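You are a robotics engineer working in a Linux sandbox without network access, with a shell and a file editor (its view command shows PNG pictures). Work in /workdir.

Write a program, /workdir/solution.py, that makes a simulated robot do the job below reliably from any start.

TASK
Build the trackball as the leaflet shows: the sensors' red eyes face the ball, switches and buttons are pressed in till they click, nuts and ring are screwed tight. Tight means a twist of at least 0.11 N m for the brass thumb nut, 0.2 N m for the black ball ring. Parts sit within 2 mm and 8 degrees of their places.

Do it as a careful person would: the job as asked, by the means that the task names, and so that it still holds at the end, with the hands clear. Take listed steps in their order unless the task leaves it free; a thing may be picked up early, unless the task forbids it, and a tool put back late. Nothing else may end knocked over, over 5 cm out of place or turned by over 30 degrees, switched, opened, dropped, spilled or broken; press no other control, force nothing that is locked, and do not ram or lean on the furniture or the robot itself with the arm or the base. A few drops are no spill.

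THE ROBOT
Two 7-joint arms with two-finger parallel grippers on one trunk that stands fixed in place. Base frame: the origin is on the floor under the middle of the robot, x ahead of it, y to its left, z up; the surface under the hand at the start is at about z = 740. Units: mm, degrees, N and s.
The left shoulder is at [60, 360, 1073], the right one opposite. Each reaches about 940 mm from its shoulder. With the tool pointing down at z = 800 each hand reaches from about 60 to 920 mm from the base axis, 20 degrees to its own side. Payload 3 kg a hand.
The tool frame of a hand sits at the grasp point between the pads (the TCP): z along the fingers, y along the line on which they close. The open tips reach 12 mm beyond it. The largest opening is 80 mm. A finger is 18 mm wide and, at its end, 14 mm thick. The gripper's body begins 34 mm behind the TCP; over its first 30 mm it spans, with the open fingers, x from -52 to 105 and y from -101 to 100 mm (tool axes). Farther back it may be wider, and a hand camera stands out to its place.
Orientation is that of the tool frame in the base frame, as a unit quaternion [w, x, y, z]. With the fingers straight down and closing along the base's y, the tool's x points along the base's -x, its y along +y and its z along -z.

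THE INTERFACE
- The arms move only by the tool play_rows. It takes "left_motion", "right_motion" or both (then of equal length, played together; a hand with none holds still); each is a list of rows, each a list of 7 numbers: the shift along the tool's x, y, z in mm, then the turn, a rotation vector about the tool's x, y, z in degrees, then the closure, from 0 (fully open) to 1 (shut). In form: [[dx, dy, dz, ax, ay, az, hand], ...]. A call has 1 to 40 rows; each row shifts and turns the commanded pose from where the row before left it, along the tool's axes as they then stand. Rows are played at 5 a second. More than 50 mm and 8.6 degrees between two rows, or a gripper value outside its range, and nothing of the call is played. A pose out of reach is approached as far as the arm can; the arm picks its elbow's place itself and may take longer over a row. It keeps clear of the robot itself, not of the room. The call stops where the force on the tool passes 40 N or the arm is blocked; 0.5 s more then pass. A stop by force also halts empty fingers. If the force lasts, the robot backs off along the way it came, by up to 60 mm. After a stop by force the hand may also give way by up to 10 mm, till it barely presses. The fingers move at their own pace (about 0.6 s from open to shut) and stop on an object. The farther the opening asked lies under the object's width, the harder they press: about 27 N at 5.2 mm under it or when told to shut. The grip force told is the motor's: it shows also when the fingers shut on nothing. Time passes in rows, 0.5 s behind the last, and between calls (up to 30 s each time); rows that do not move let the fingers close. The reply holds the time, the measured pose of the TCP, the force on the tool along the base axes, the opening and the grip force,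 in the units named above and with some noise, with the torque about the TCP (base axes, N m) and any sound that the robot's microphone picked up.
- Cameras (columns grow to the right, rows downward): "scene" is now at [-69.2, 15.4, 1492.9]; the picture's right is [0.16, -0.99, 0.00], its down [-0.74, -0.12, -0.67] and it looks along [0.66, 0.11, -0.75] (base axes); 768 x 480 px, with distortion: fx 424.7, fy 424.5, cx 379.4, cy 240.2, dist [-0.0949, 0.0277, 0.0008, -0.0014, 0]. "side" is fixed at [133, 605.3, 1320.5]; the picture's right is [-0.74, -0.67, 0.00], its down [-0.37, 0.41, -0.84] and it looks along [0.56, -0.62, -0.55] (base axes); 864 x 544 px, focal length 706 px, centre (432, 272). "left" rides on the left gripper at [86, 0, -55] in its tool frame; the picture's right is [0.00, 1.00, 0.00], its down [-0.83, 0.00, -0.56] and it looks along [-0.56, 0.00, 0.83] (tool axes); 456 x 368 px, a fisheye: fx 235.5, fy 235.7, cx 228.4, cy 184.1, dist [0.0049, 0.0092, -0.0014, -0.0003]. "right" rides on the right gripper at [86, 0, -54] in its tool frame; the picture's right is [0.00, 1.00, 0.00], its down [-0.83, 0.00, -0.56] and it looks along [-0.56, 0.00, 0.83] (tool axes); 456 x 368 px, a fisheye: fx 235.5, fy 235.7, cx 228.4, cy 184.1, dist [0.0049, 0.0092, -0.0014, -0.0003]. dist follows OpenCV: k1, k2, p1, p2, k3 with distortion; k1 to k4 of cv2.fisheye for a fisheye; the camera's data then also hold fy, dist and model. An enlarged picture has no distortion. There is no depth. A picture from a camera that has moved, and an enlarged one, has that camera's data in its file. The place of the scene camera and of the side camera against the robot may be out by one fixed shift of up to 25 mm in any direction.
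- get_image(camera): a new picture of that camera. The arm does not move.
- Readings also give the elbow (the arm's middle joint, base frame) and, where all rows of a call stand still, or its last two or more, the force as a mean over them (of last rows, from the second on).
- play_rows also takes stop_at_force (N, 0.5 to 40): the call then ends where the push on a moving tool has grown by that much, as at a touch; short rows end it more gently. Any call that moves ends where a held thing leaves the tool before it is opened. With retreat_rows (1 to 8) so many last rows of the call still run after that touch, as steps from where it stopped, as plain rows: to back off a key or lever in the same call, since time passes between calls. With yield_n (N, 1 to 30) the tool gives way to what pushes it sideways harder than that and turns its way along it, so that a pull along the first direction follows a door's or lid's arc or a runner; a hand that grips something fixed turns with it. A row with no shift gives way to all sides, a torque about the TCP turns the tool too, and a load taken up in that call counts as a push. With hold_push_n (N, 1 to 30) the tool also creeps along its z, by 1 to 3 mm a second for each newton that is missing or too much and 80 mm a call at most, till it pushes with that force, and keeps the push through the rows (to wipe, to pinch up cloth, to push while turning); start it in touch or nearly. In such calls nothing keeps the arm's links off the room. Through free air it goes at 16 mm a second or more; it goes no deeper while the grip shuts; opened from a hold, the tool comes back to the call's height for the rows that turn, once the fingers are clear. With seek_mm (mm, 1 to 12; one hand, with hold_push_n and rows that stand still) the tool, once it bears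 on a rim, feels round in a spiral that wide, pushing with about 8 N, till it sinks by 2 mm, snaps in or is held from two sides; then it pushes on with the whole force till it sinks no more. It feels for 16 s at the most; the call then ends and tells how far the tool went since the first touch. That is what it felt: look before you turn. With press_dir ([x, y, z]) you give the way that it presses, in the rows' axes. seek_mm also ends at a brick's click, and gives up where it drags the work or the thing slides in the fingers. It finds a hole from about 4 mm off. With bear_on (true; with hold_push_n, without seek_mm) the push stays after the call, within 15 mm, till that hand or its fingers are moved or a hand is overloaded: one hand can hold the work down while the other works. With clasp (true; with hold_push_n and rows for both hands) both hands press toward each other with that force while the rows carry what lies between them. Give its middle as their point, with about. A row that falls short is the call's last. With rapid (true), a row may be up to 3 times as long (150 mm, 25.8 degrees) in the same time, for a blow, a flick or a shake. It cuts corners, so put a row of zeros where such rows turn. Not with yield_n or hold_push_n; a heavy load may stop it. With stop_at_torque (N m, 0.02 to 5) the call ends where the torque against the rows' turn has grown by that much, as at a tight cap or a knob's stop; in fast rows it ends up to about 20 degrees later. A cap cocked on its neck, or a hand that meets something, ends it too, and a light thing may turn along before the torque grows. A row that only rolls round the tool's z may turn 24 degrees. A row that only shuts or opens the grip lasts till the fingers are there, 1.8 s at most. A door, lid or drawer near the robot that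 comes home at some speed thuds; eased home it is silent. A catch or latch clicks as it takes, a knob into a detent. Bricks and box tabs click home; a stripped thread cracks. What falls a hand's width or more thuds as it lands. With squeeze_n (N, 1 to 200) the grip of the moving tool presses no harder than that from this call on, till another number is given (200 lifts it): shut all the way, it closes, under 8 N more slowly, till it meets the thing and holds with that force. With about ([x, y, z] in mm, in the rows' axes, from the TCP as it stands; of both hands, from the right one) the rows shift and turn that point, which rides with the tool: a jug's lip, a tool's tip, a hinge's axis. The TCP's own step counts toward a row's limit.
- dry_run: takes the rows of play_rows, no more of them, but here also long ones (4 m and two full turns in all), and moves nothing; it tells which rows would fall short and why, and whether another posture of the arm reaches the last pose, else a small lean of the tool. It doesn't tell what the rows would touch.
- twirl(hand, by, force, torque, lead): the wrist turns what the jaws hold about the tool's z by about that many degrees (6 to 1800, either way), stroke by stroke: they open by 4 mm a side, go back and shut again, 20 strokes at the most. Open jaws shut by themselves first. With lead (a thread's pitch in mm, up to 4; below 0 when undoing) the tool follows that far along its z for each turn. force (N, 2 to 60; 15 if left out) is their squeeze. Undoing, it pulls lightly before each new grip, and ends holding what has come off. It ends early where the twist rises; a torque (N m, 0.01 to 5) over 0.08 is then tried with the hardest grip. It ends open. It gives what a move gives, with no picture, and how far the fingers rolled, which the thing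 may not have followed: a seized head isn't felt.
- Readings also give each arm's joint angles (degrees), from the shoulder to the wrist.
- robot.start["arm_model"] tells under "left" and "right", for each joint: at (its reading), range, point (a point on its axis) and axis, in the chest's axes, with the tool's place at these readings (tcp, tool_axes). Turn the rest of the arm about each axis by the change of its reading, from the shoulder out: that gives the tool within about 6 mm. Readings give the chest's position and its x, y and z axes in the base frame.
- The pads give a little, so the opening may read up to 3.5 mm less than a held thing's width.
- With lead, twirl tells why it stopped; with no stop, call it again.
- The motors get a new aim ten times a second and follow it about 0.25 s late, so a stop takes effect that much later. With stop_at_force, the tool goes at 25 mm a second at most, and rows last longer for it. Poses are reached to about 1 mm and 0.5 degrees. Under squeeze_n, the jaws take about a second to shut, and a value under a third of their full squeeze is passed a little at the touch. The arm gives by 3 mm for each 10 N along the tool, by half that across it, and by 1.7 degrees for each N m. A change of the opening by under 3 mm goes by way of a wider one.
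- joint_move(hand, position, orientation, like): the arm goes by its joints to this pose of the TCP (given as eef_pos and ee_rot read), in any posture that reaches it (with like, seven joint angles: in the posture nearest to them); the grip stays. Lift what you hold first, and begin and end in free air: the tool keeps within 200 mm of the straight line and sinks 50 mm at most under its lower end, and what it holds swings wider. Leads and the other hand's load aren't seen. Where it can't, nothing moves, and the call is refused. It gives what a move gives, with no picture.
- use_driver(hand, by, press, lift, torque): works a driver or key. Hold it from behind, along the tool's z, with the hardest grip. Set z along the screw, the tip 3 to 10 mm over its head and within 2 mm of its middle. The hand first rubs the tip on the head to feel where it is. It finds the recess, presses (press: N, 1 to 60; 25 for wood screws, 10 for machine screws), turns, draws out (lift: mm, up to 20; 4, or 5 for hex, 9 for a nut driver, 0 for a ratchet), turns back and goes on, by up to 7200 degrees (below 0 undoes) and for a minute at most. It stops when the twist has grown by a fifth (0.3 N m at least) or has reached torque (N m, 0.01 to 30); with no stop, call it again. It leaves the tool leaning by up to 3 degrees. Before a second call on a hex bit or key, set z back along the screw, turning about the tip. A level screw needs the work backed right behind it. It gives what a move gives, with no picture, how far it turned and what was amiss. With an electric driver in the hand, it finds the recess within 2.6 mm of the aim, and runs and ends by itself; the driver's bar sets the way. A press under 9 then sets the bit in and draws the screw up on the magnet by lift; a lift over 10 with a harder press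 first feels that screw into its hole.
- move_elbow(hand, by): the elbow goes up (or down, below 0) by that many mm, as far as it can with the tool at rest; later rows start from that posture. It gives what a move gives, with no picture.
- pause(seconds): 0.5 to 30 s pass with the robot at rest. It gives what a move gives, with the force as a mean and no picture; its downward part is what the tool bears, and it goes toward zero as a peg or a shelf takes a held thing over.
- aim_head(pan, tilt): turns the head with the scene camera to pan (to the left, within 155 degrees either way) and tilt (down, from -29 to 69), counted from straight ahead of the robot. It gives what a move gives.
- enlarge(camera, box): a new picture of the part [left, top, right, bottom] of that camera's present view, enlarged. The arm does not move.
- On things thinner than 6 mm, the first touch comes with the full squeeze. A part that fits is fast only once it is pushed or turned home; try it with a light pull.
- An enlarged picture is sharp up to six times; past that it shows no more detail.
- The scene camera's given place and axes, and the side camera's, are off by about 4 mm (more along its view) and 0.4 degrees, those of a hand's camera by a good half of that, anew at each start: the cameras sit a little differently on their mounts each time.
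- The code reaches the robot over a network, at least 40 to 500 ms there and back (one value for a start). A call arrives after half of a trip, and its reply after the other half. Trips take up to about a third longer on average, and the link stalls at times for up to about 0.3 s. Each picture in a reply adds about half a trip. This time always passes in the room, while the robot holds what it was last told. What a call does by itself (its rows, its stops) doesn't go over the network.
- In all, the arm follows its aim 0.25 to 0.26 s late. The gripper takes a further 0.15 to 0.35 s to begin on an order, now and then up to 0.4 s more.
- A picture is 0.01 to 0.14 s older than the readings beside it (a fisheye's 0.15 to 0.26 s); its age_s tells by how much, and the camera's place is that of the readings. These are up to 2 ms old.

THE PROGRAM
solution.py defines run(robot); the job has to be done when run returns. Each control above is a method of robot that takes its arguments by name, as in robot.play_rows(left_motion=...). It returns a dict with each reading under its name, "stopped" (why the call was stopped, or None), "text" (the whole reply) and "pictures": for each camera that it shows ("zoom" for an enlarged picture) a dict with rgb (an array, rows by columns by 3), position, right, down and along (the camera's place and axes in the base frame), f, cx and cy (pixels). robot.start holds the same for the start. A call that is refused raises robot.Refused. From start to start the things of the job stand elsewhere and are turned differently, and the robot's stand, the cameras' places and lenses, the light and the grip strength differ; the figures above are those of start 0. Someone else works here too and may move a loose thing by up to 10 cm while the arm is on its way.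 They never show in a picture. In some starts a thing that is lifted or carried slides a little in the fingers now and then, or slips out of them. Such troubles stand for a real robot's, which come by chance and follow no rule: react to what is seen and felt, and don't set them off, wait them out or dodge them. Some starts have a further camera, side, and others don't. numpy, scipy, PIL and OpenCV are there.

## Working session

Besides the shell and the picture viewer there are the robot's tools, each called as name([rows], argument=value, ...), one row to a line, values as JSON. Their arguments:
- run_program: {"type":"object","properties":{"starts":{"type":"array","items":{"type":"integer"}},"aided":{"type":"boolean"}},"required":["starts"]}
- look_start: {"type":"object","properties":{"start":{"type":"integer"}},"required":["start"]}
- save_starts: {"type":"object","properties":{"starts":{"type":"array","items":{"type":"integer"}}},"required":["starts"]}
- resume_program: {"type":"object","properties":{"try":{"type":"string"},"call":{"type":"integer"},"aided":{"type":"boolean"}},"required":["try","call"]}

Start 0 reads:
time: 0.0
left_eef_pos: [620.5, 303.6, 1044.8]
left_ee_rot: [0.0, 0.0, 1.0, 0.0]
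left_force: [-1.0, 0.5, -0.8]
left_torque: [-0.02, -0.05, 0.01]
left_width: 79.9
left_grasp_force: 0.1
left_joint angles: [5.8, 4.1, -0.1, 117.4, 0.0, 58.5, 5.7]
left_elbow: [163.3, 351.8, 1382.6]
right_eef_pos: [649.7, -164.6, 1061.4]
right_ee_rot: [0.0, 0.0, 1.0, 0.0]
right_force: [0.0, 0.1, 0.3]
right_torque: [0.03, 0.02, -0.04]
right_width: 79.9
right_grasp_force: 0.1
right_joint angles: [14.5, 13.1, 4.2, 102.8, -1.0, 64.1, 19.0]
right_elbow: [204.2, -315.5, 1361.3]
chest position: [0.1, -0.1, 1073.1]
chest axes: [[1.0, 0.0, 0.0], [0.0, 1.0, 0.0], [0.0, 0.0, 1.0]]
head pan, tilt: [9.2, 48.2]
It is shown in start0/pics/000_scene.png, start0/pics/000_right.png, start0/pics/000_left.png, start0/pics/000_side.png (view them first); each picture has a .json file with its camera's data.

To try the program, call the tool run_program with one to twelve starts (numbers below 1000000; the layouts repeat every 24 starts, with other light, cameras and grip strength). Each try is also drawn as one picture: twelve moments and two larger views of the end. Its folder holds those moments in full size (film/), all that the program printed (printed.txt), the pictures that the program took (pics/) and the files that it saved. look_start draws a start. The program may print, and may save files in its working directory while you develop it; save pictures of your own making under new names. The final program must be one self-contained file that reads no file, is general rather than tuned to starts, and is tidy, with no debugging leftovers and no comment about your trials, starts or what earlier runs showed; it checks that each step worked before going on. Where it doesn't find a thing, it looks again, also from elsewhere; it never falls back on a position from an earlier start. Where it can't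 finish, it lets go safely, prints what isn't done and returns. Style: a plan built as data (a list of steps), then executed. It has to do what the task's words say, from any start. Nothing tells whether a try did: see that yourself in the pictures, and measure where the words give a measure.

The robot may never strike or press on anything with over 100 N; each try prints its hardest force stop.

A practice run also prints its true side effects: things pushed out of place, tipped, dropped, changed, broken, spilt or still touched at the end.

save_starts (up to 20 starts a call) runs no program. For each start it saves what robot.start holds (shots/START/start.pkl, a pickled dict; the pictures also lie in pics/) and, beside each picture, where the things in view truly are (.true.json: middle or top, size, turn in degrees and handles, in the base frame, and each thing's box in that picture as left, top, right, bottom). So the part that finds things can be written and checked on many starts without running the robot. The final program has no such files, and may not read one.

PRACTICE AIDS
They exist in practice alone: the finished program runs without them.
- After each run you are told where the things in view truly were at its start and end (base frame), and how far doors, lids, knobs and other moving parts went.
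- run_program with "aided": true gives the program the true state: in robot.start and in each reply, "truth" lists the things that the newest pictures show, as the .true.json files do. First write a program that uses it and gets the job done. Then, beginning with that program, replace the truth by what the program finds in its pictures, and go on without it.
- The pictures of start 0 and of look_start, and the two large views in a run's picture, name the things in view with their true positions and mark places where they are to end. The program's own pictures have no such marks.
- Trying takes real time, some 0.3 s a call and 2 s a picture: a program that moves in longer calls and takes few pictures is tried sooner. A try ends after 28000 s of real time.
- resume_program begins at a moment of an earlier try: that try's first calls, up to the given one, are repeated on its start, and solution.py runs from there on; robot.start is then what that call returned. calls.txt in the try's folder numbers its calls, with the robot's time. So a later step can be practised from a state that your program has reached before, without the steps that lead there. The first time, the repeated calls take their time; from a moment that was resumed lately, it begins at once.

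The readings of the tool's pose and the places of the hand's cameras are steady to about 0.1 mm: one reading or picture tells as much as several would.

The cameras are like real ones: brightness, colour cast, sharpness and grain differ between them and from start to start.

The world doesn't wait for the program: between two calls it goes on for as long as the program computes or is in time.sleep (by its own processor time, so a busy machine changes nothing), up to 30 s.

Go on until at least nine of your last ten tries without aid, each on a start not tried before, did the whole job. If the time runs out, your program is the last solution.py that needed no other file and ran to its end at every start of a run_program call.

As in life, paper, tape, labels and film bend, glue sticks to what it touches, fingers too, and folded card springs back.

```bash
cd /workdir; ls -laR . | head -60; for f in start0/pics/*.json; do echo $f; cat $f; echo; done; nproc; free -g; python3 -V
```

```text
.:
total 16
drwxr-xr-x  4 agent agent 4096 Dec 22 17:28 .
drwxr-xr-x 22 root  root  4096 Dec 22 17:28 ..
drwxr-xr-x  2 agent agent 4096 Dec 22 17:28 pics
drwxr-xr-x  3 agent agent 4096 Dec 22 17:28 start0

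./pics:
total 8
drwxr-xr-x 2 agent agent 4096 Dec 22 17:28 .
drwxr-xr-x 4 agent agent 4096 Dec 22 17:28 ..

./start0:
total 12
drwxr-xr-x 3 agent agent 4096 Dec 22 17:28 .
drwxr-xr-x 4 agent agent 4096 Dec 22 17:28 ..
drwxr-xr-x 2 agent agent 4096 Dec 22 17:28 pics

./start0/pics:
total 1556
drwxr-xr-x 2 agent agent   4096 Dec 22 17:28 .
drwxr-xr-x 3 agent agent   4096 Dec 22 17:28 ..
-rw-r--r-- 1 agent agent    269 Jan  1  1970 000_left.json
-rw-r--r-- 1 agent agent 241361 Jan  1  1970 000_left.png
-rw-r--r-- 1 agent agent    270 Jan  1  1970 000_right.json
-rw-r--r-- 1 agent agent 235801 Jan  1  1970 000_right.png
-rw-r--r-- 1 agent agent    274 Jan  1  1970 000_scene.json
-rw-r--r-- 1 agent agent 472219 Jan  1  1970 000_scene.png
-rw-r--r-- 1 agent agent    196 Jan  1  1970 000_side.json
-rw-r--r-- 1 agent agent 611021 Jan  1  1970 000_side.png
start0/pics/000_left.json
{"position": [535.1, 303.7, 1099.0], "right": [-0.0007, 1.0, 0.0007], "down": [0.8267, 0.0002, 0.5627], "along": [0.5627, 0.001, -0.8267], "f": 235.5, "cx": 228.4, "cy": 184.1, "fy": 235.7, "dist": [0.0049, 0.0092, -0.0014, -0.0003], "model": "fisheye", "age_s": 0.218}
start0/pics/000_right.json
{"position": [564.6, -164.6, 1115.3], "right": [-0.0005, 1.0, 0.0009], "down": [0.8265, -0.0001, 0.563], "along": [0.563, 0.0011, -0.8265], "f": 235.5, "cx": 228.4, "cy": 184.1, "fy": 235.7, "dist": [0.0049, 0.0092, -0.0014, -0.0003], "model": "fisheye", "age_s": 0.223}
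start0/pics/000_scene.json
{"position": [-69.2, 15.4, 1492.9], "right": [0.1603, -0.9871, 0.0], "down": [-0.7361, -0.1195, -0.6662], "along": [0.6576, 0.1068, -0.7457], "f": 424.7, "cx": 379.4, "cy": 240.2, "fy": 424.5, "dist": [-0.0949, 0.0277, 0.0008, -0.0014, 0], "model": "radial", "age_s": 0.046}
start0/pics/000_side.json
{"position": [133.0, 605.3, 1320.5], "right": [-0.7412, -0.6713, 0.0], "down": [-0.3677, 0.406, -0.8366], "along": [0.5616, -0.6201, -0.5477], "f": 706.5, "cx": 432.0, "cy": 272.0, "age_s": 0.048}
2
               total        used        free      shared  buff/cache   available
Mem:               3           0           3           0           0           3
Swap:              0           0           0
Python 3.13.15
```

View /workdir/start0/pics/000_scene.png

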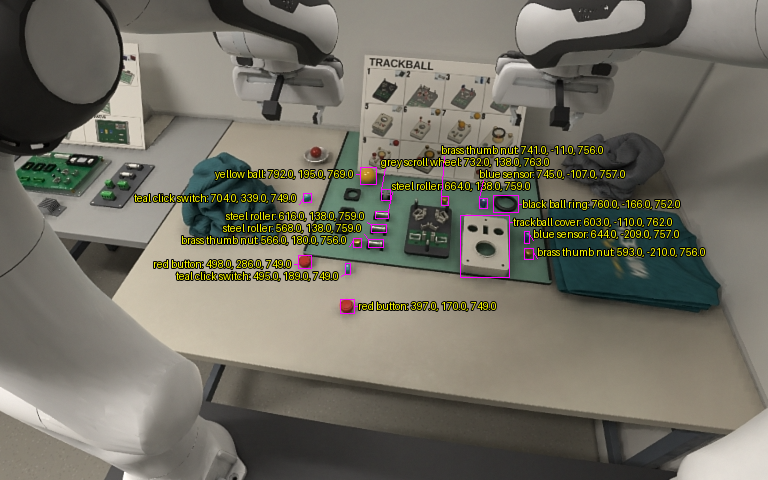

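View /workdir/start0/pics/000_right.png

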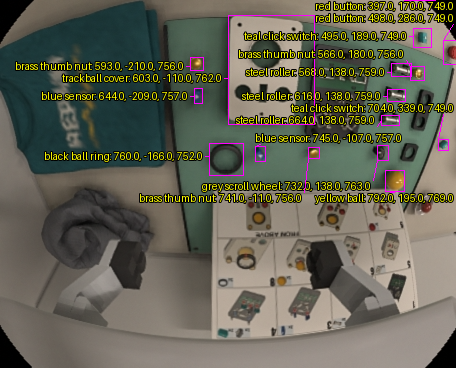

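View /workdir/start0/pics/000_left.png

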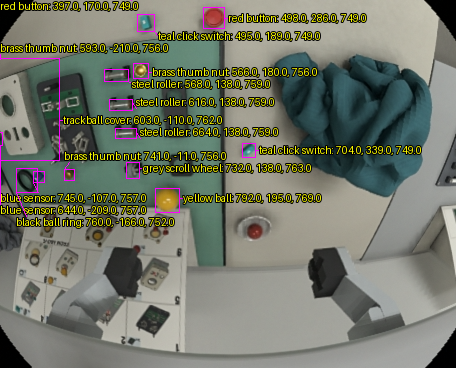

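View /workdir/start0/pics/000_side.png

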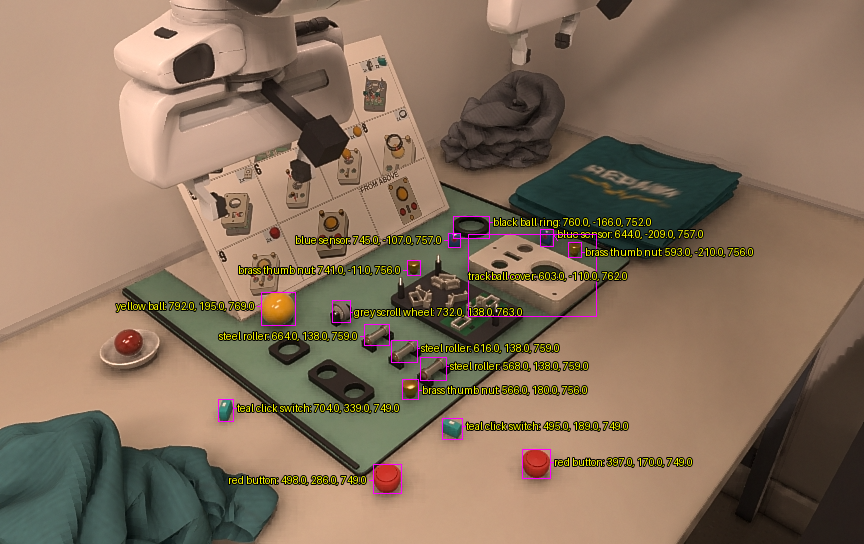

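save_starts(starts=[0,1,2,3,4,5,6,7,8,9,10,11])

```text
shots/0: start.pkl, pics/000_scene.true.json, pics/000_right.true.json, pics/000_left.true.json, pics/000_side.true.json
shots/1: start.pkl, pics/000_scene.true.json, pics/000_right.true.json, pics/000_left.true.json, pics/000_side.true.json
shots/2: start.pkl, pics/000_scene.true.json, pics/000_right.true.json, pics/000_left.true.json, pics/000_side.true.json
shots/3: start.pkl, pics/000_scene.true.json, pics/000_right.true.json, pics/000_left.true.json, pics/000_side.true.json
shots/4: start.pkl, pics/000_scene.true.json, pics/000_right.true.json, pics/000_left.true.json, pics/000_side.true.json
shots/5: start.pkl, pics/000_scene.true.json, pics/000_right.true.json, pics/000_left.true.json, pics/000_side.true.json
shots/6: start.pkl, pics/000_scene.true.json, pics/000_right.true.json, pics/000_left.true.json, pics/000_side.true.json
shots/7: start.pkl, pics/000_scene.true.json, pics/000_right.true.json, pics/000_left.true.json, pics/000_side.true.json
shots/8: start.pkl, pics/000_scene.true.json, pics/000_right.true.json, pics/000_left.true.json, pics/000_side.true.json
shots/9: start.pkl, pics/000_scene.true.json, pics/000_right.true.json, pics/000_left.true.json, pics/000_side.true.json
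shots/10: start.pkl, pics/000_scene.true.json, pics/000_right.true.json, pics/000_left.true.json, pics/000_side.true.json
shots/11: start.pkl, pics/000_scene.true.json, pics/000_right.true.json, pics/000_left.true.json, pics/000_side.true.json
```

```bash
cd /workdir; ls -R shots | head -40; cat shots/0/pics/*scene*.true.json; python3 -c "
import pickle
d=pickle.load(open('shots/0/start.pkl','rb'))
for k,v in d.items():
    if k=='pictures':
        for c,p in v.items(): print(c,{a:(b if a!='rgb' else b.shape) for a,b in p.items()})
    else: print(k,':',v)
"; pip list 2>/dev/null
```

```text
shots:
0
1
10
11
2
3
4
5
6
7
8
9

shots/0:
pics
start.pkl

shots/0/pics:
000_left.json
000_left.png
000_left.true.json
000_right.json
000_right.png
000_right.true.json
000_scene.json
000_scene.png
000_scene.true.json
000_side.json
000_side.png
000_side.true.json

shots/1:
pics
start.pkl

shots/1/pics:
000_left.json
000_left.png
000_left.true.json
{"time_s": 0.0, "things": [{"name": "steel roller", "centre": [568.0, 138.0, 759.0], "size": [32.0, 14.0, 14.0], "yaw": -90.0, "tilt": 11, "foot_top_z": [751.0, 767.0], "box": [368, 239, 383, 247]}, {"name": "steel roller", "centre": [616.0, 138.0, 759.0], "size": [32.0, 14.0, 14.0], "yaw": -90.0, "tilt": 11, "foot_top_z": [751.0, 767.0], "box": [371, 224, 386, 232]}, {"name": "steel roller", "centre": [664.0, 138.0, 759.0], "size": [32.0, 14.0, 14.0], "yaw": -90.0, "tilt": 11, "foot_top_z": [751.0, 767.0], "box": [375, 211, 388, 218]}, {"name": "blue sensor", "centre": [745.0, -107.0, 757.0], "size": [18.0, 8.0, 21.0], "yaw": -140.0, "tilt": 0, "foot_top_z": [747.0, 768.0], "box": [479, 198, 487, 208]}, {"name": "blue sensor", "centre": [644.0, -209.0, 757.0], "size": [18.0, 8.0, 21.0], "yaw": 175.0, "tilt": 0, "foot_top_z": [747.0, 768.0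], "box": [524, 231, 529, 243]}, {"name": "grey scroll wheel", "centre": [732.0, 138.0, 763.0], "size": [22.0, 28.0, 28.0], "yaw": -90.0, "tilt": 15, "foot_top_z": [746.0, 780.0], "box": [381, 189, 390, 200]}, {"name": "trackball cover", "centre": [603.0, -110.0, 762.0], "size": [102.0, 158.0, 29.0], "yaw": 89.0, "tilt": 0, "foot_top_z": [747.0, 776.0], "box": [460, 215, 509, 277]}, {"name": "yellow ball", "centre": [792.0, 195.0, 769.0], "size": [44.0, 44.0, 44.0], "yaw": -137.0, "tilt": 95, "foot_top_z": [736.0, 802.0], "box": [360, 167, 376, 184]}, {"name": "teal click switch", "centre": [495.0, 189.0, 749.0], "size": [20.0, 10.0, 17.0], "yaw": -169.0, "tilt": 0, "foot_top_z": [740.0, 757.0], "box": [345, 263, 350, 274]}, {"name": "teal click switch", "centre": [704.0, 339.0, 749.0], "size": [20.0, 10.0, 17.0], "yaw": 129.0, "tilt": 0, "foot_top_z": [740.0, 757.0], "box": [303, 193, 311, 202]}, {"name": "brass thumb nut", "centre": [566.0, 180.0, 756.0], "size": [18.0, 18.0, 18.0], "yaw": 80.0, "tilt": 0, "foot_top_z": [747.0, 765.0], "box": [353, 238, 361, 247]}, {"name": "brass thumb nut", "centre": [593.0, -210.0, 756.0], "size": [18.0, 18.0, 18.0], "yaw": -56.0, "tilt": 0, "foot_top_z": [747.0, 765.0], "box": [524, 248, 533, 259]}, {"name": "brass thumb nut", "centre": [741.0, -11.0, 756.0], "size": [18.0, 18.0, 18.0], "yaw": 1.0, "tilt": 0, "foot_top_z": [747.0, 765.0], "box": [441, 196, 448, 205]}, {"name": "black ball ring", "centre": [760.0, -166.0, 752.0], "size": [58.0, 58.0, 10.0], "yaw": -90.0, "tilt": 0, "foot_top_z": [747.0, 757.0], "box": [493, 195, 518, 212]}, {"name": "red button", "centre": [397.0, 170.0, 749.0], "size": [28.0, 28.0, 18.0], "yaw": -17.0, "tilt": 0, "foot_top_z": [740.0, 758.0], "box": [340, 299, 354, 313]}, {"name": "red button", "centre":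 [498.0, 286.0, 749.0], "size": [28.0, 28.0, 18.0], "yaw": -108.0, "tilt": 0, "foot_top_z": [740.0, 758.0], "box": [298, 255, 311, 268]}]}stopped : None
text : time: 0.0
left_eef_pos: [620.5, 303.6, 1044.8]
left_ee_rot: [0.0, 0.0, 1.0, 0.0]
left_force: [-1.0, 0.5, -0.8]
left_torque: [-0.02, -0.05, 0.01]
left_width: 79.9
left_grasp_force: 0.1
left_joint angles: [5.8, 4.1, -0.1, 117.4, 0.0, 58.5, 5.7]
left_elbow: [163.3, 351.8, 1382.6]
right_eef_pos: [649.7, -164.6, 1061.4]
right_ee_rot: [0.0, 0.0, 1.0, 0.0]
right_force: [0.0, 0.1, 0.3]
right_torque: [0.03, 0.02, -0.04]
right_width: 79.9
right_grasp_force: 0.1
right_joint angles: [14.5, 13.1, 4.2, 102.8, -1.0, 64.1, 19.0]
right_elbow: [204.2, -315.5, 1361.3]
chest position: [0.1, -0.1, 1073.1]
chest axes: [[1.0, 0.0, 0.0], [0.0, 1.0, 0.0], [0.0, 0.0, 1.0]]
head pan, tilt: [9.2, 48.2]
time : 0.0
left_eef_pos : [620.5, 303.6, 1044.8]
left_ee_rot : [0.0, 0.0, 1.0, 0.0]
left_force : [-1.0, 0.5, -0.8]
left_torque : [-0.02, -0.05, 0.01]
left_width : 79.9
left_grasp_force : 0.1
left_joint angles : [5.8, 4.1, -0.1, 117.4, 0.0, 58.5, 5.7]
left_elbow : [163.3, 351.8, 1382.6]
right_eef_pos : [649.7, -164.6, 1061.4]
right_ee_rot : [0.0, 0.0, 1.0, 0.0]
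right_force : [0.0, 0.1, 0.3]
right_torque : [0.03, 0.02, -0.04]
right_width : 79.9
right_grasp_force : 0.1
right_joint angles : [14.5, 13.1, 4.2, 102.8, -1.0, 64.1, 19.0]
right_elbow : [204.2, -315.5, 1361.3]
chest position : [0.1, -0.1, 1073.1]
chest axes : [[1.0, 0.0, 0.0], [0.0, 1.0, 0.0], [0.0, 0.0, 1.0]]
head pan, tilt : [9.2, 48.2]
scene {'position': array([ -69.2,   15.4, 1492.9]), 'right': array([ 0.1603, -0.9871,  0.    ]), 'down': array([-0.7361, -0.1195, -0.6662]), 'along': array([ 0.6576,  0.1068, -0.7457]), 'f': 424.7, 'cx': 379.4, 'cy': 240.2, 'fy': 424.5, 'dist': array([-0.0949,  0.0277,  0.0008, -0.0014,  0.    ]), 'model': 'radial', 'age_s': 0.046, 'rgb': (480, 768, 3)}
right {'position': array([ 564.6, -164.6, 1115.3]), 'right': array([-5.e-04,  1.e+00,  9.e-04]), 'down': array([ 8.265e-01, -1.000e-04,  5.630e-01]), 'along': array([ 0.563 ,  0.0011, -0.8265]), 'f': 235.5, 'cx': 228.4, 'cy': 184.1, 'fy': 235.7, 'dist': array([ 0.0049,  0.0092, -0.0014, -0.0003]), 'model': 'fisheye', 'age_s': 0.223, 'rgb': (368, 456, 3)}
left {'position': array([ 535.1,  303.7, 1099. ]), 'right': array([-7.e-04,  1.e+00,  7.e-04]), 'down': array([8.267e-01, 2.000e-04, 5.627e-01]), 'along': array([ 0.5627,  0.001 , -0.8267]), 'f': 235.5, 'cx': 228.4, 'cy': 184.1, 'fy': 235.7, 'dist': array([ 0.0049,  0.0092, -0.0014, -0.0003]), 'model': 'fisheye', 'age_s': 0.218, 'rgb': (368, 456, 3)}
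side {'position': array([ 133. ,  605.3, 1320.5]), 'right': array([-0.7412, -0.6713,  0.    ]), 'down': array([-0.3677,  0.406 , -0.8366]), 'along': array([ 0.5616, -0.6201, -0.5477]), 'f': 706.5, 'cx': 432.0, 'cy': 272.0, 'age_s': 0.048, 'rgb': (544, 864, 3)}
arm_model : {'left': {'at': [5.8, 4.12, -0.05, 117.4, 0.0, 58.48, 5.74], 'range': [[-164.0, 164.0], [-99.0, 99.0], [-164.0, 164.0], [6.0, 174.0], [-164.0, 164.0], [-33.0, 179.0], [-209.0, 119.0]], 'point': [[60.0, 360.0, 0.0], [60.0, 360.0, 0.0], [82.6, 357.7, 315.2], [164.5, 349.5, 309.3], [533.1, 312.4, 178.8], [533.1, 312.4, 178.8], [620.6, 303.6, 71.8]], 'axis': [[0.0, 0.0, -1.0], [0.1011, 0.9949, 0.0], [-0.0715, 0.0073, -0.9974], [0.1001, 0.995, 0.0001], [-0.8481, 0.0853, 0.5229], [0.1001, 0.995, 0.0], [0.0001, 0.0, 1.0]], 'slides': [False, False, False, False, False, False, False], 'tcp': [620.6, 303.6, -28.2], 'tool_axes': [[-1.0, 0.0, 0.0001], [0.0, 1.0, 0.0], [-0.0001, 0.0, -1.0]]}, 'right': {'at': [14.52, 13.12, 4.15, 102.84, -1.05, 64.07, 19.03], 'range': [[-164.0, 164.0], [-99.0, 99.0], [-164.0, 164.0], [6.0, 174.0], [-164.0, 164.0], [-33.0, 179.0], [-209.0, 119.0]], 'point': [[60.0, -360.0, 0.0], [60.0, -360.0, 0.0], [129.4, -342.0, 307.8], [205.5, -316.1, 289.1], [566.6, -193.2, 195.4], [566.6, -193.2, 195.4], [649.8, -164.5, 88.4]], 'axis': [[0.0, 0.0, 1.0], [-0.2508, 0.9681, 0.0], [0.2197, 0.0569, 0.9739], [-0.3184, 0.9478, 0.0164], [0.8502, 0.2932, -0.4372], [-0.326, 0.9454, 0.0], [0.0001, 0.0, -1.0]], 'slides': [False, False, False, False, False, False, False], 'tcp': [649.8, -164.5, -11.6], 'tool_axes': [[-1.0, 0.0, -0.0001], [0.0, 1.0, 0.0], [0.0001, 0.0, -1.0]]}}
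```

```bash
cd /workdir; python3 - <<'E'
import numpy as np, cv2, scipy, PIL
print(np.__version__, cv2.__version__, scipy.__version__, PIL.__version__)
import pickle
ims=[]
for s in range(12):
    d=pickle.load(open(f'shots/{s}/start.pkl','rb'))
    print(s,list(d['pictures']),d['left_eef_pos'],d['right_eef_pos'],d['head pan, tilt'],d['chest position'],d['pictures']['scene']['position'])
    ims.append(d['pictures']['scene']['rgb'])
g=np.vstack([np.hstack(ims[i:i+2]) for i in range(0,6,2)])
cv2.imwrite('pics/m0.png',g[...,::-1])
g=np.vstack([np.hstack(ims[i:i+2]) for i in range(6,12,2)])
cv2.imwrite('pics/m1.png',g[...,::-1])
E
cat > solution.py <<'E'
import numpy as np
def run(robot):
    r = robot.enlarge(camera="scene", box=[355, 50, 535, 190])
    print(r["text"])
    r = robot.enlarge(camera="side", box=[170, 20, 460, 330])
    r = robot.enlarge(camera="scene", box=[355, 50, 455, 125])
    r = robot.enlarge(camera="scene", box=[435, 55, 535, 130])
    r = robot.enlarge(camera="scene", box=[355, 110, 455, 185])
    r = robot.enlarge(camera="scene", box=[435, 110, 535, 185])
    r = robot.enlarge(camera="scene", box=[385, 190, 485, 265])
    r = robot.enlarge(camera="side", box=[380, 240, 520, 350])
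    print({k:v for k,v in r["pictures"]["zoom"].items() if k!="rgb"}, r["pictures"]["zoom"]["rgb"].shape)
    print(dir(robot))
E
```

```text
2.3.5 4.12.0 1.16.1 12.3.0
0 ['scene', 'right', 'left', 'side'] [620.5, 303.6, 1044.8] [649.7, -164.6, 1061.4] [9.2, 48.2] [0.1, -0.1, 1073.1] [ -69.2   15.4 1492.9]
1 ['scene', 'right', 'left', 'side'] [582.1, 352.3, 1067.6] [535.1, -240.2, 1001.8] [20.5, 42.4] [-0.1, 0.1, 1073.0] [ -67.8   35.9 1503.1]
2 ['scene', 'right', 'left', 'side'] [576.3, 284.7, 1065.8] [563.8, -243.8, 1079.5] [4.2, 47.4] [0.0, -0.0, 1073.0] [ -67.2    7.  1494.4]
3 ['scene', 'right', 'left', 'side'] [563.9, 226.4, 1065.2] [539.9, -294.8, 1088.5] [-6.4, 47.8] [-0.0, 0.0, 1073.0] [ -67.9  -10.7 1493.7]
4 ['scene', 'right', 'left', 'side'] [454.6, 306.2, 1015.2] [504.7, -131.7, 1051.3] [-1.8, 47.5] [-0.0, -0.1, 1073.0] [ -67.    -3.1 1494.2]
5 ['scene', 'right', 'left', 'side'] [546.9, 181.7, 1039.4] [600.5, -301.3, 991.8] [-7.2, 47.9] [-0.3, -0.2, 1073.1] [ -68.3  -12.1 1493.6]
6 ['scene', 'right', 'left', 'side'] [485.2, 200.6, 1078.2] [534.7, -264.9, 998.1] [-4.9, 46.5] [0.0, -0.1, 1073.0] [ -66.2   -8.4 1495.9]
7 ['scene', 'right', 'left', 'side'] [597.7, 296.2, 1075.4] [515.4, -151.3, 1043.7] [16.3, 49.0] [0.1, -0.0, 1073.1] [ -72.7   26.6 1491.7]
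8 ['scene', 'right', 'left', 'side'] [604.1, 157.2, 997.5] [612.0, -259.1, 1086.0] [-7.7, 48.1] [0.1, 0.0, 1072.9] [ -68.7  -13.  1493.1]
9 ['scene', 'right', 'left', 'side'] [510.3, 396.7, 1036.2] [407.5, -49.3, 1074.4] [5.5, 48.7] [-0.0, 0.2, 1072.9] [ -69.     9.1 1492.1]
10 ['scene', 'right', 'left', 'side'] [510.1, 207.7, 1033.5] [524.3, -293.2, 1058.1] [-7.4, 49.0] [0.1, 0.1, 1072.9] [ -69.7  -12.2 1491.7]
11 ['scene', 'right', 'left', 'side'] [637.1, 250.0, 1090.4] [500.3, -337.0, 1090.1] [-2.6, 46.7] [0.1, -0.0, 1073.1] [ -66.1   -4.6 1495.6]
```

run_program(starts=[0], aided=true)

```text
start 0: the program ran to its end; ended at 3 s after 8 calls; force stops 0; side effects: none; picture: runs/002_start0/film.png
truly, at the start (base frame, mm): steel roller middle [568.0, 138.0, 759.0], turned -90.0 degrees; steel roller middle [616.0, 138.0, 759.0], turned -90.0 degrees; steel roller middle [664.0, 138.0, 759.0], turned -90.0 degrees; blue sensor middle [745.0, -107.0, 757.0], turned -140.0 degrees; blue sensor middle [644.0, -209.0, 757.0], turned 175.0 degrees; grey scroll wheel middle [732.0, 138.0, 763.0], turned -90.0 degrees; trackball cover middle [603.0, -110.0, 762.0], turned 89.0 degrees; yellow ball middle [792.0, 195.0, 769.0], turned -137.0 degrees; teal click switch middle [495.0, 189.0, 749.0], turned -169.0 degrees; teal click switch middle [704.0, 339.0, 749.0], turned 129.0 degrees; brass thumb nut middle [566.0, 180.0, 756.0], turned 80.0 degrees; brass thumb nut middle [593.0, -210.0, 756.0], turned -56.0 degrees; brass thumb nut middle [741.0, -11.0, 756.0], turned 1.0 degrees; black ball ring middle [760.0, -166.0, 752.0], turned -90.0 degrees; red button middle [397.0, 170.0, 749.0], turned -17.0 degrees; red button middle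 [498.0, 286.0, 749.0], turned -108.0 degrees
truly, at the end (base frame, mm): steel roller middle [568.0, 138.0, 759.0], turned -90.0 degrees; steel roller middle [616.0, 138.0, 759.0], turned -90.0 degrees; steel roller middle [664.0, 138.0, 759.0], turned -90.0 degrees; blue sensor middle [745.0, -107.0, 757.0], turned -140.0 degrees; blue sensor middle [644.0, -209.0, 757.0], turned 175.0 degrees; grey scroll wheel middle [732.0, 138.0, 763.0], turned -90.0 degrees; trackball cover middle [603.0, -110.0, 762.0], turned 89.0 degrees; yellow ball middle [792.0, 195.0, 769.0], turned -137.0 degrees; teal click switch middle [495.0, 189.0, 749.0], turned -169.0 degrees; teal click switch middle [704.0, 339.0, 749.0], turned 129.0 degrees; brass thumb nut middle [566.0, 180.0, 756.0], turned 80.0 degrees; brass thumb nut middle [593.0, -210.0, 756.0], turned -56.0 degrees; brass thumb nut middle [741.0, -11.0, 756.0], turned 1.0 degrees; black ball ring middle [760.0, -166.0, 752.0], turned -90.0 degrees; red button middle [397.0, 170.0, 749.0], turned -17.0 degrees; red button middle [498.0, 286.0, 749.0], turned -108.0 degrees
3.28 times; it has an f, cx and cy of its own
{'position': array([ 133. ,  605.3, 1320.5]), 'right': array([-0.7412, -0.6713,  0.    ]), 'down': array([-0.3677,  0.406 , -0.8366]), 'along': array([ 0.5616, -0.6201, -0.5477]), 'f': 3494.1, 'cx': 343.0, 'cy': 158.3, 'age_s': 0.025} (544, 864, 3)
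['Refused', '__class__', '__delattr__', '__dict__', '__dir__', '__doc__', '__eq__', '__firstlineno__', '__format__', '__ge__', '__getattr__', '__getattribute__', '__getstate__', '__gt__', '__hash__', '__init__', '__init_subclass__', '__le__', '__lt__', '__module__', '__ne__', '__new__', '__reduce__', '__reduce_ex__', '__repr__', '__setattr__', '__sizeof__', '__static_attributes__', '__str__', '__subclasshook__', '__weakref__', '_answer', '_n', 'start']
```

View /workdir/pics/m0.png

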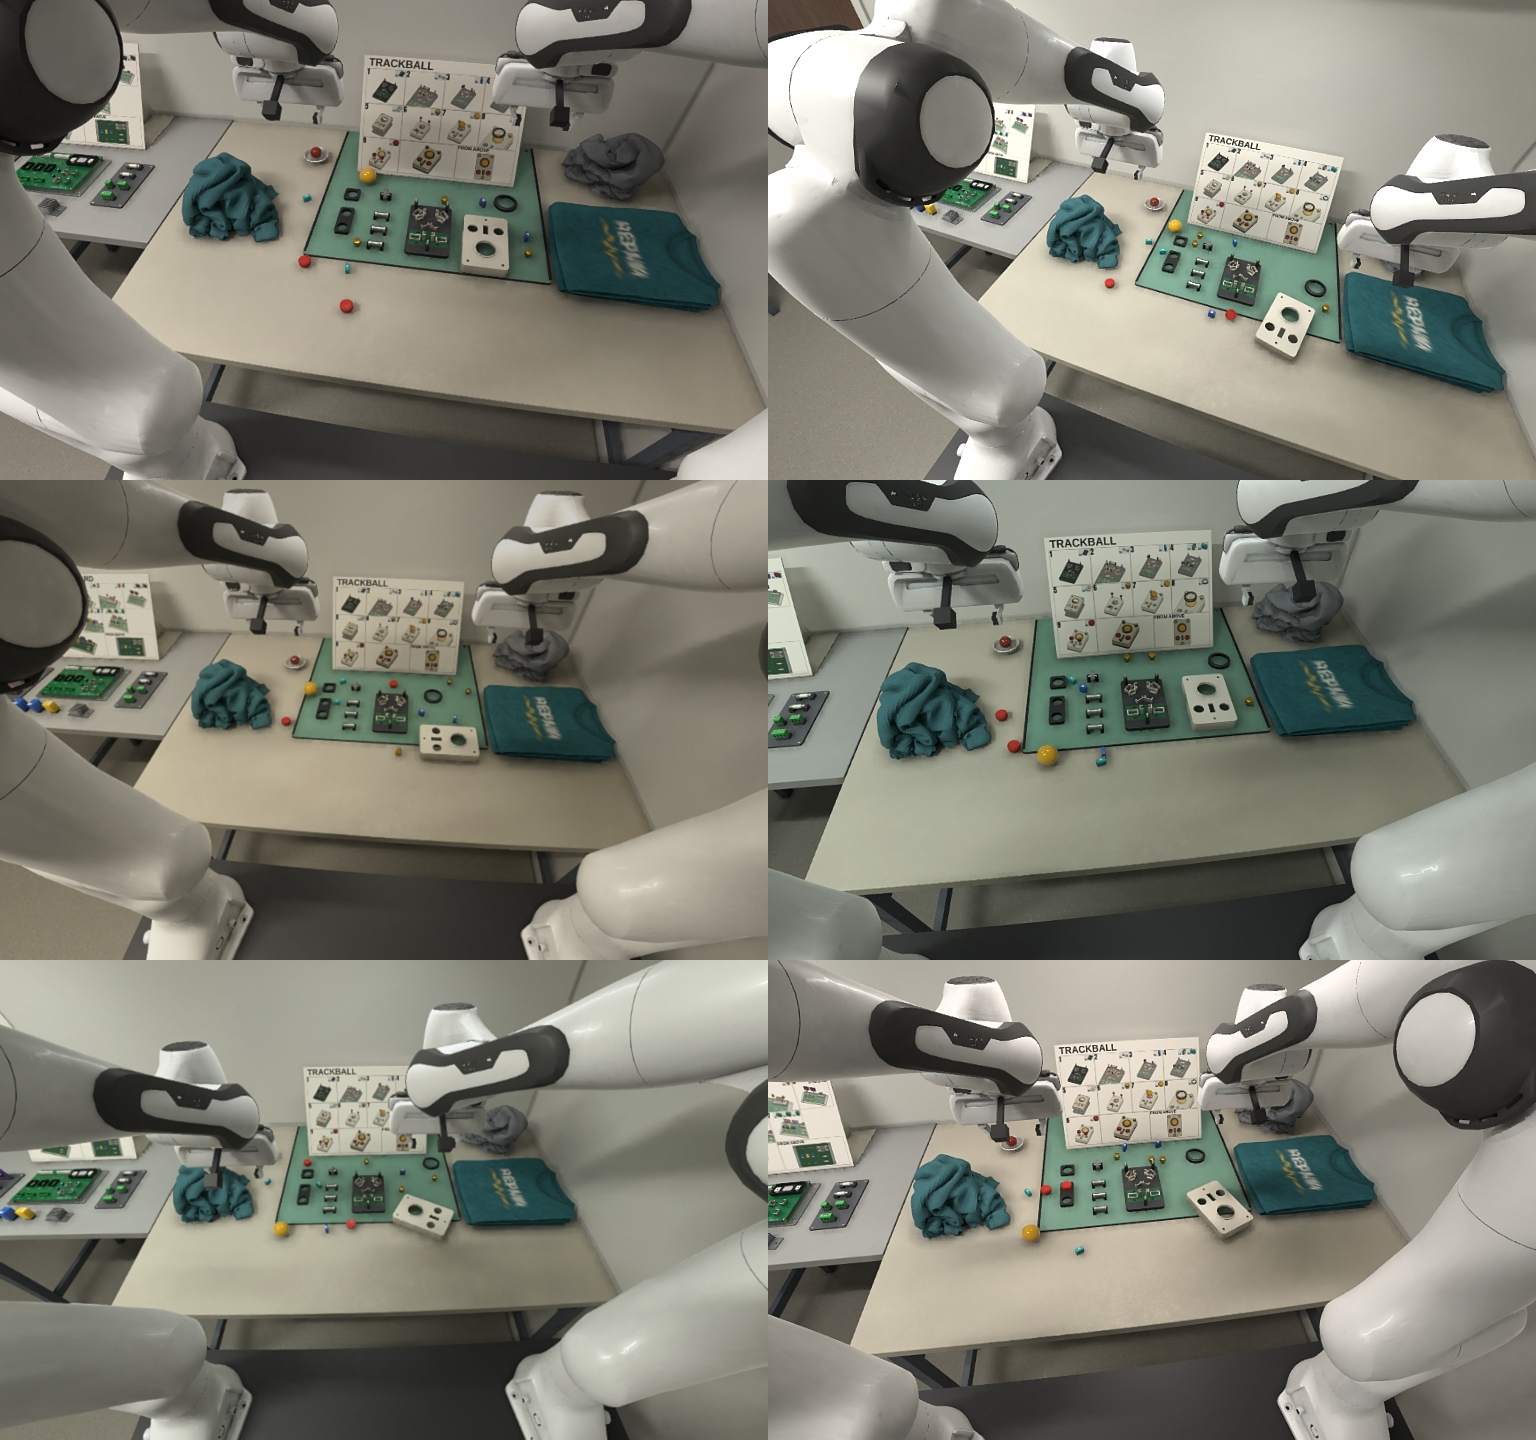

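```bash
cd /workdir; ls -R runs | head -60; cat runs/002_start0/printed.txt; cat runs/002_start0/calls.txt
```

```text
runs:
002_start0

runs/002_start0:
calls.txt
film
film.png
pics
printed.txt
solution.py

runs/002_start0/film:
00_0s.png
01_0s.png
02_0s.png
03_0s.png
04_0s.png
05_0s.png
06_3s.png
07_3s.png
08_3s.png
09_3s.png
10_3s.png
11_3s.png

runs/002_start0/pics:
000_left.json
000_left.png
000_right.json
000_right.png
000_scene.json
000_scene.png
000_side.json
000_side.png
001_zoom.json
001_zoom.png
002_zoom.json
002_zoom.png
003_zoom.json
003_zoom.png
004_zoom.json
004_zoom.png
005_zoom.json
005_zoom.png
006_zoom.json
006_zoom.png
007_zoom.json
007_zoom.png
008_zoom.json
008_zoom.png
3.28 times; it has an f, cx and cy of its own
{'position': array([ 133. ,  605.3, 1320.5]), 'right': array([-0.7412, -0.6713,  0.    ]), 'down': array([-0.3677,  0.406 , -0.8366]), 'along': array([ 0.5616, -0.6201, -0.5477]), 'f': 3494.1, 'cx': 343.0, 'cy': 158.3, 'age_s': 0.025} (544, 864, 3)
['Refused', '__class__', '__delattr__', '__dict__', '__dir__', '__doc__', '__eq__', '__firstlineno__', '__format__', '__ge__', '__getattr__', '__getattribute__', '__getstate__', '__gt__', '__hash__', '__init__', '__init_subclass__', '__le__', '__lt__', '__module__', '__ne__', '__new__', '__reduce__', '__reduce_ex__', '__repr__', '__setattr__', '__sizeof__', '__static_attributes__', '__str__', '__subclasshook__', '__weakref__', '_answer', '_n', 'start']
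1 0.2 s enlarge
2 0.6 s enlarge
3 0.9 s enlarge
4 1.3 s enlarge
5 1.6 s enlarge
6 2.0 s enlarge
7 2.3 s enlarge
8 2.7 s enlarge
```

View /workdir/runs/002_start0/film.png

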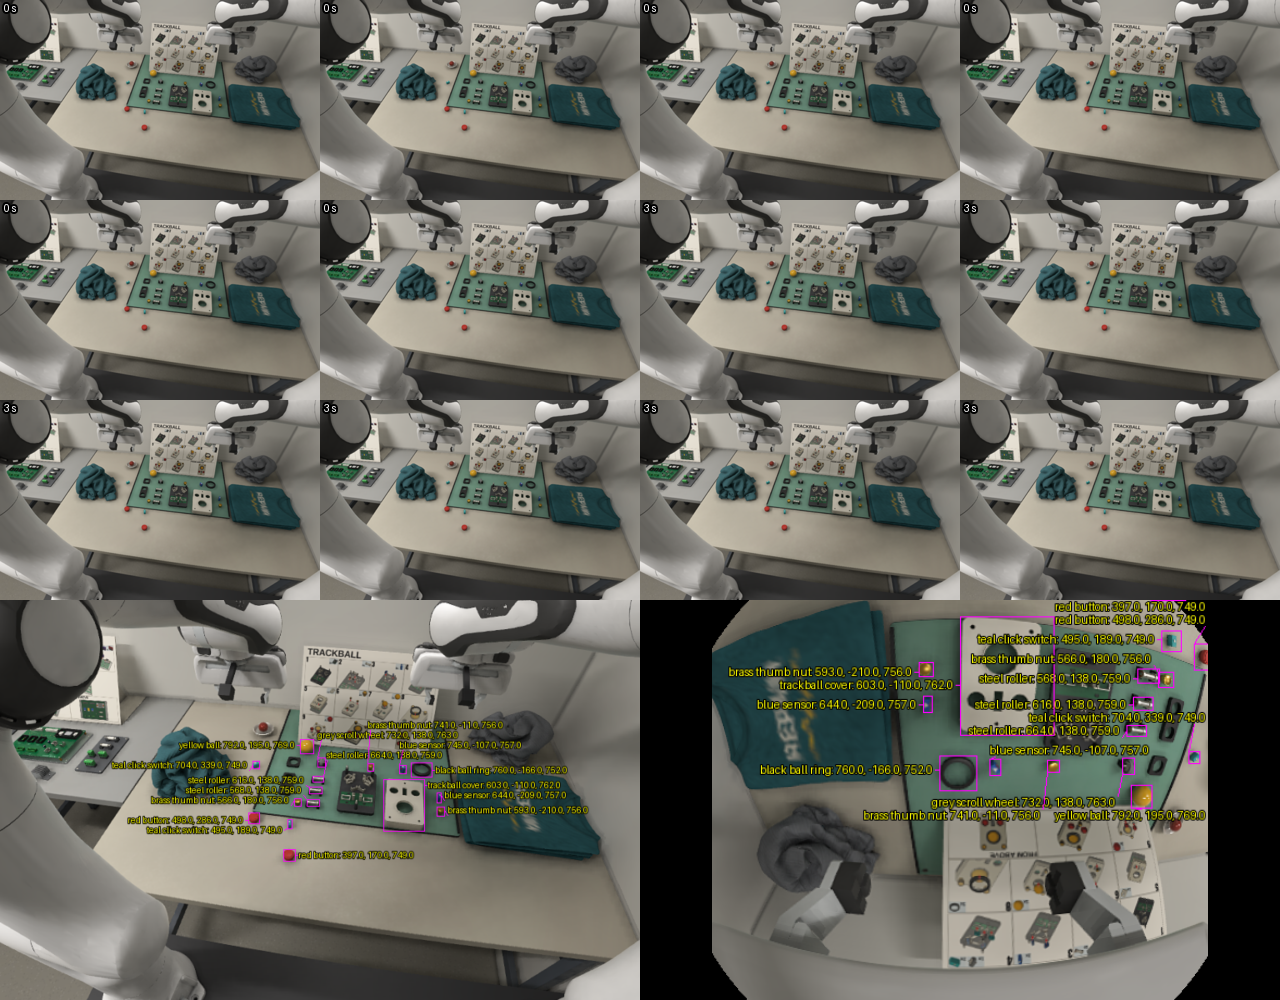

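```bash
cd /workdir; python3 - <<'E'
import cv2, numpy as np
ims=[cv2.imread(f'runs/002_start0/pics/00{i}_zoom.png') for i in range(1,9)]
print([i.shape for i in ims])
cv2.imwrite('pics/a.png',np.vstack([np.hstack([ims[2],ims[3]]),np.hstack([ims[4],ims[5]])]))
E
```

```text
[(480, 768, 3), (544, 864, 3), (480, 768, 3), (480, 768, 3), (480, 768, 3), (480, 768, 3), (480, 768, 3), (544, 864, 3)]
```

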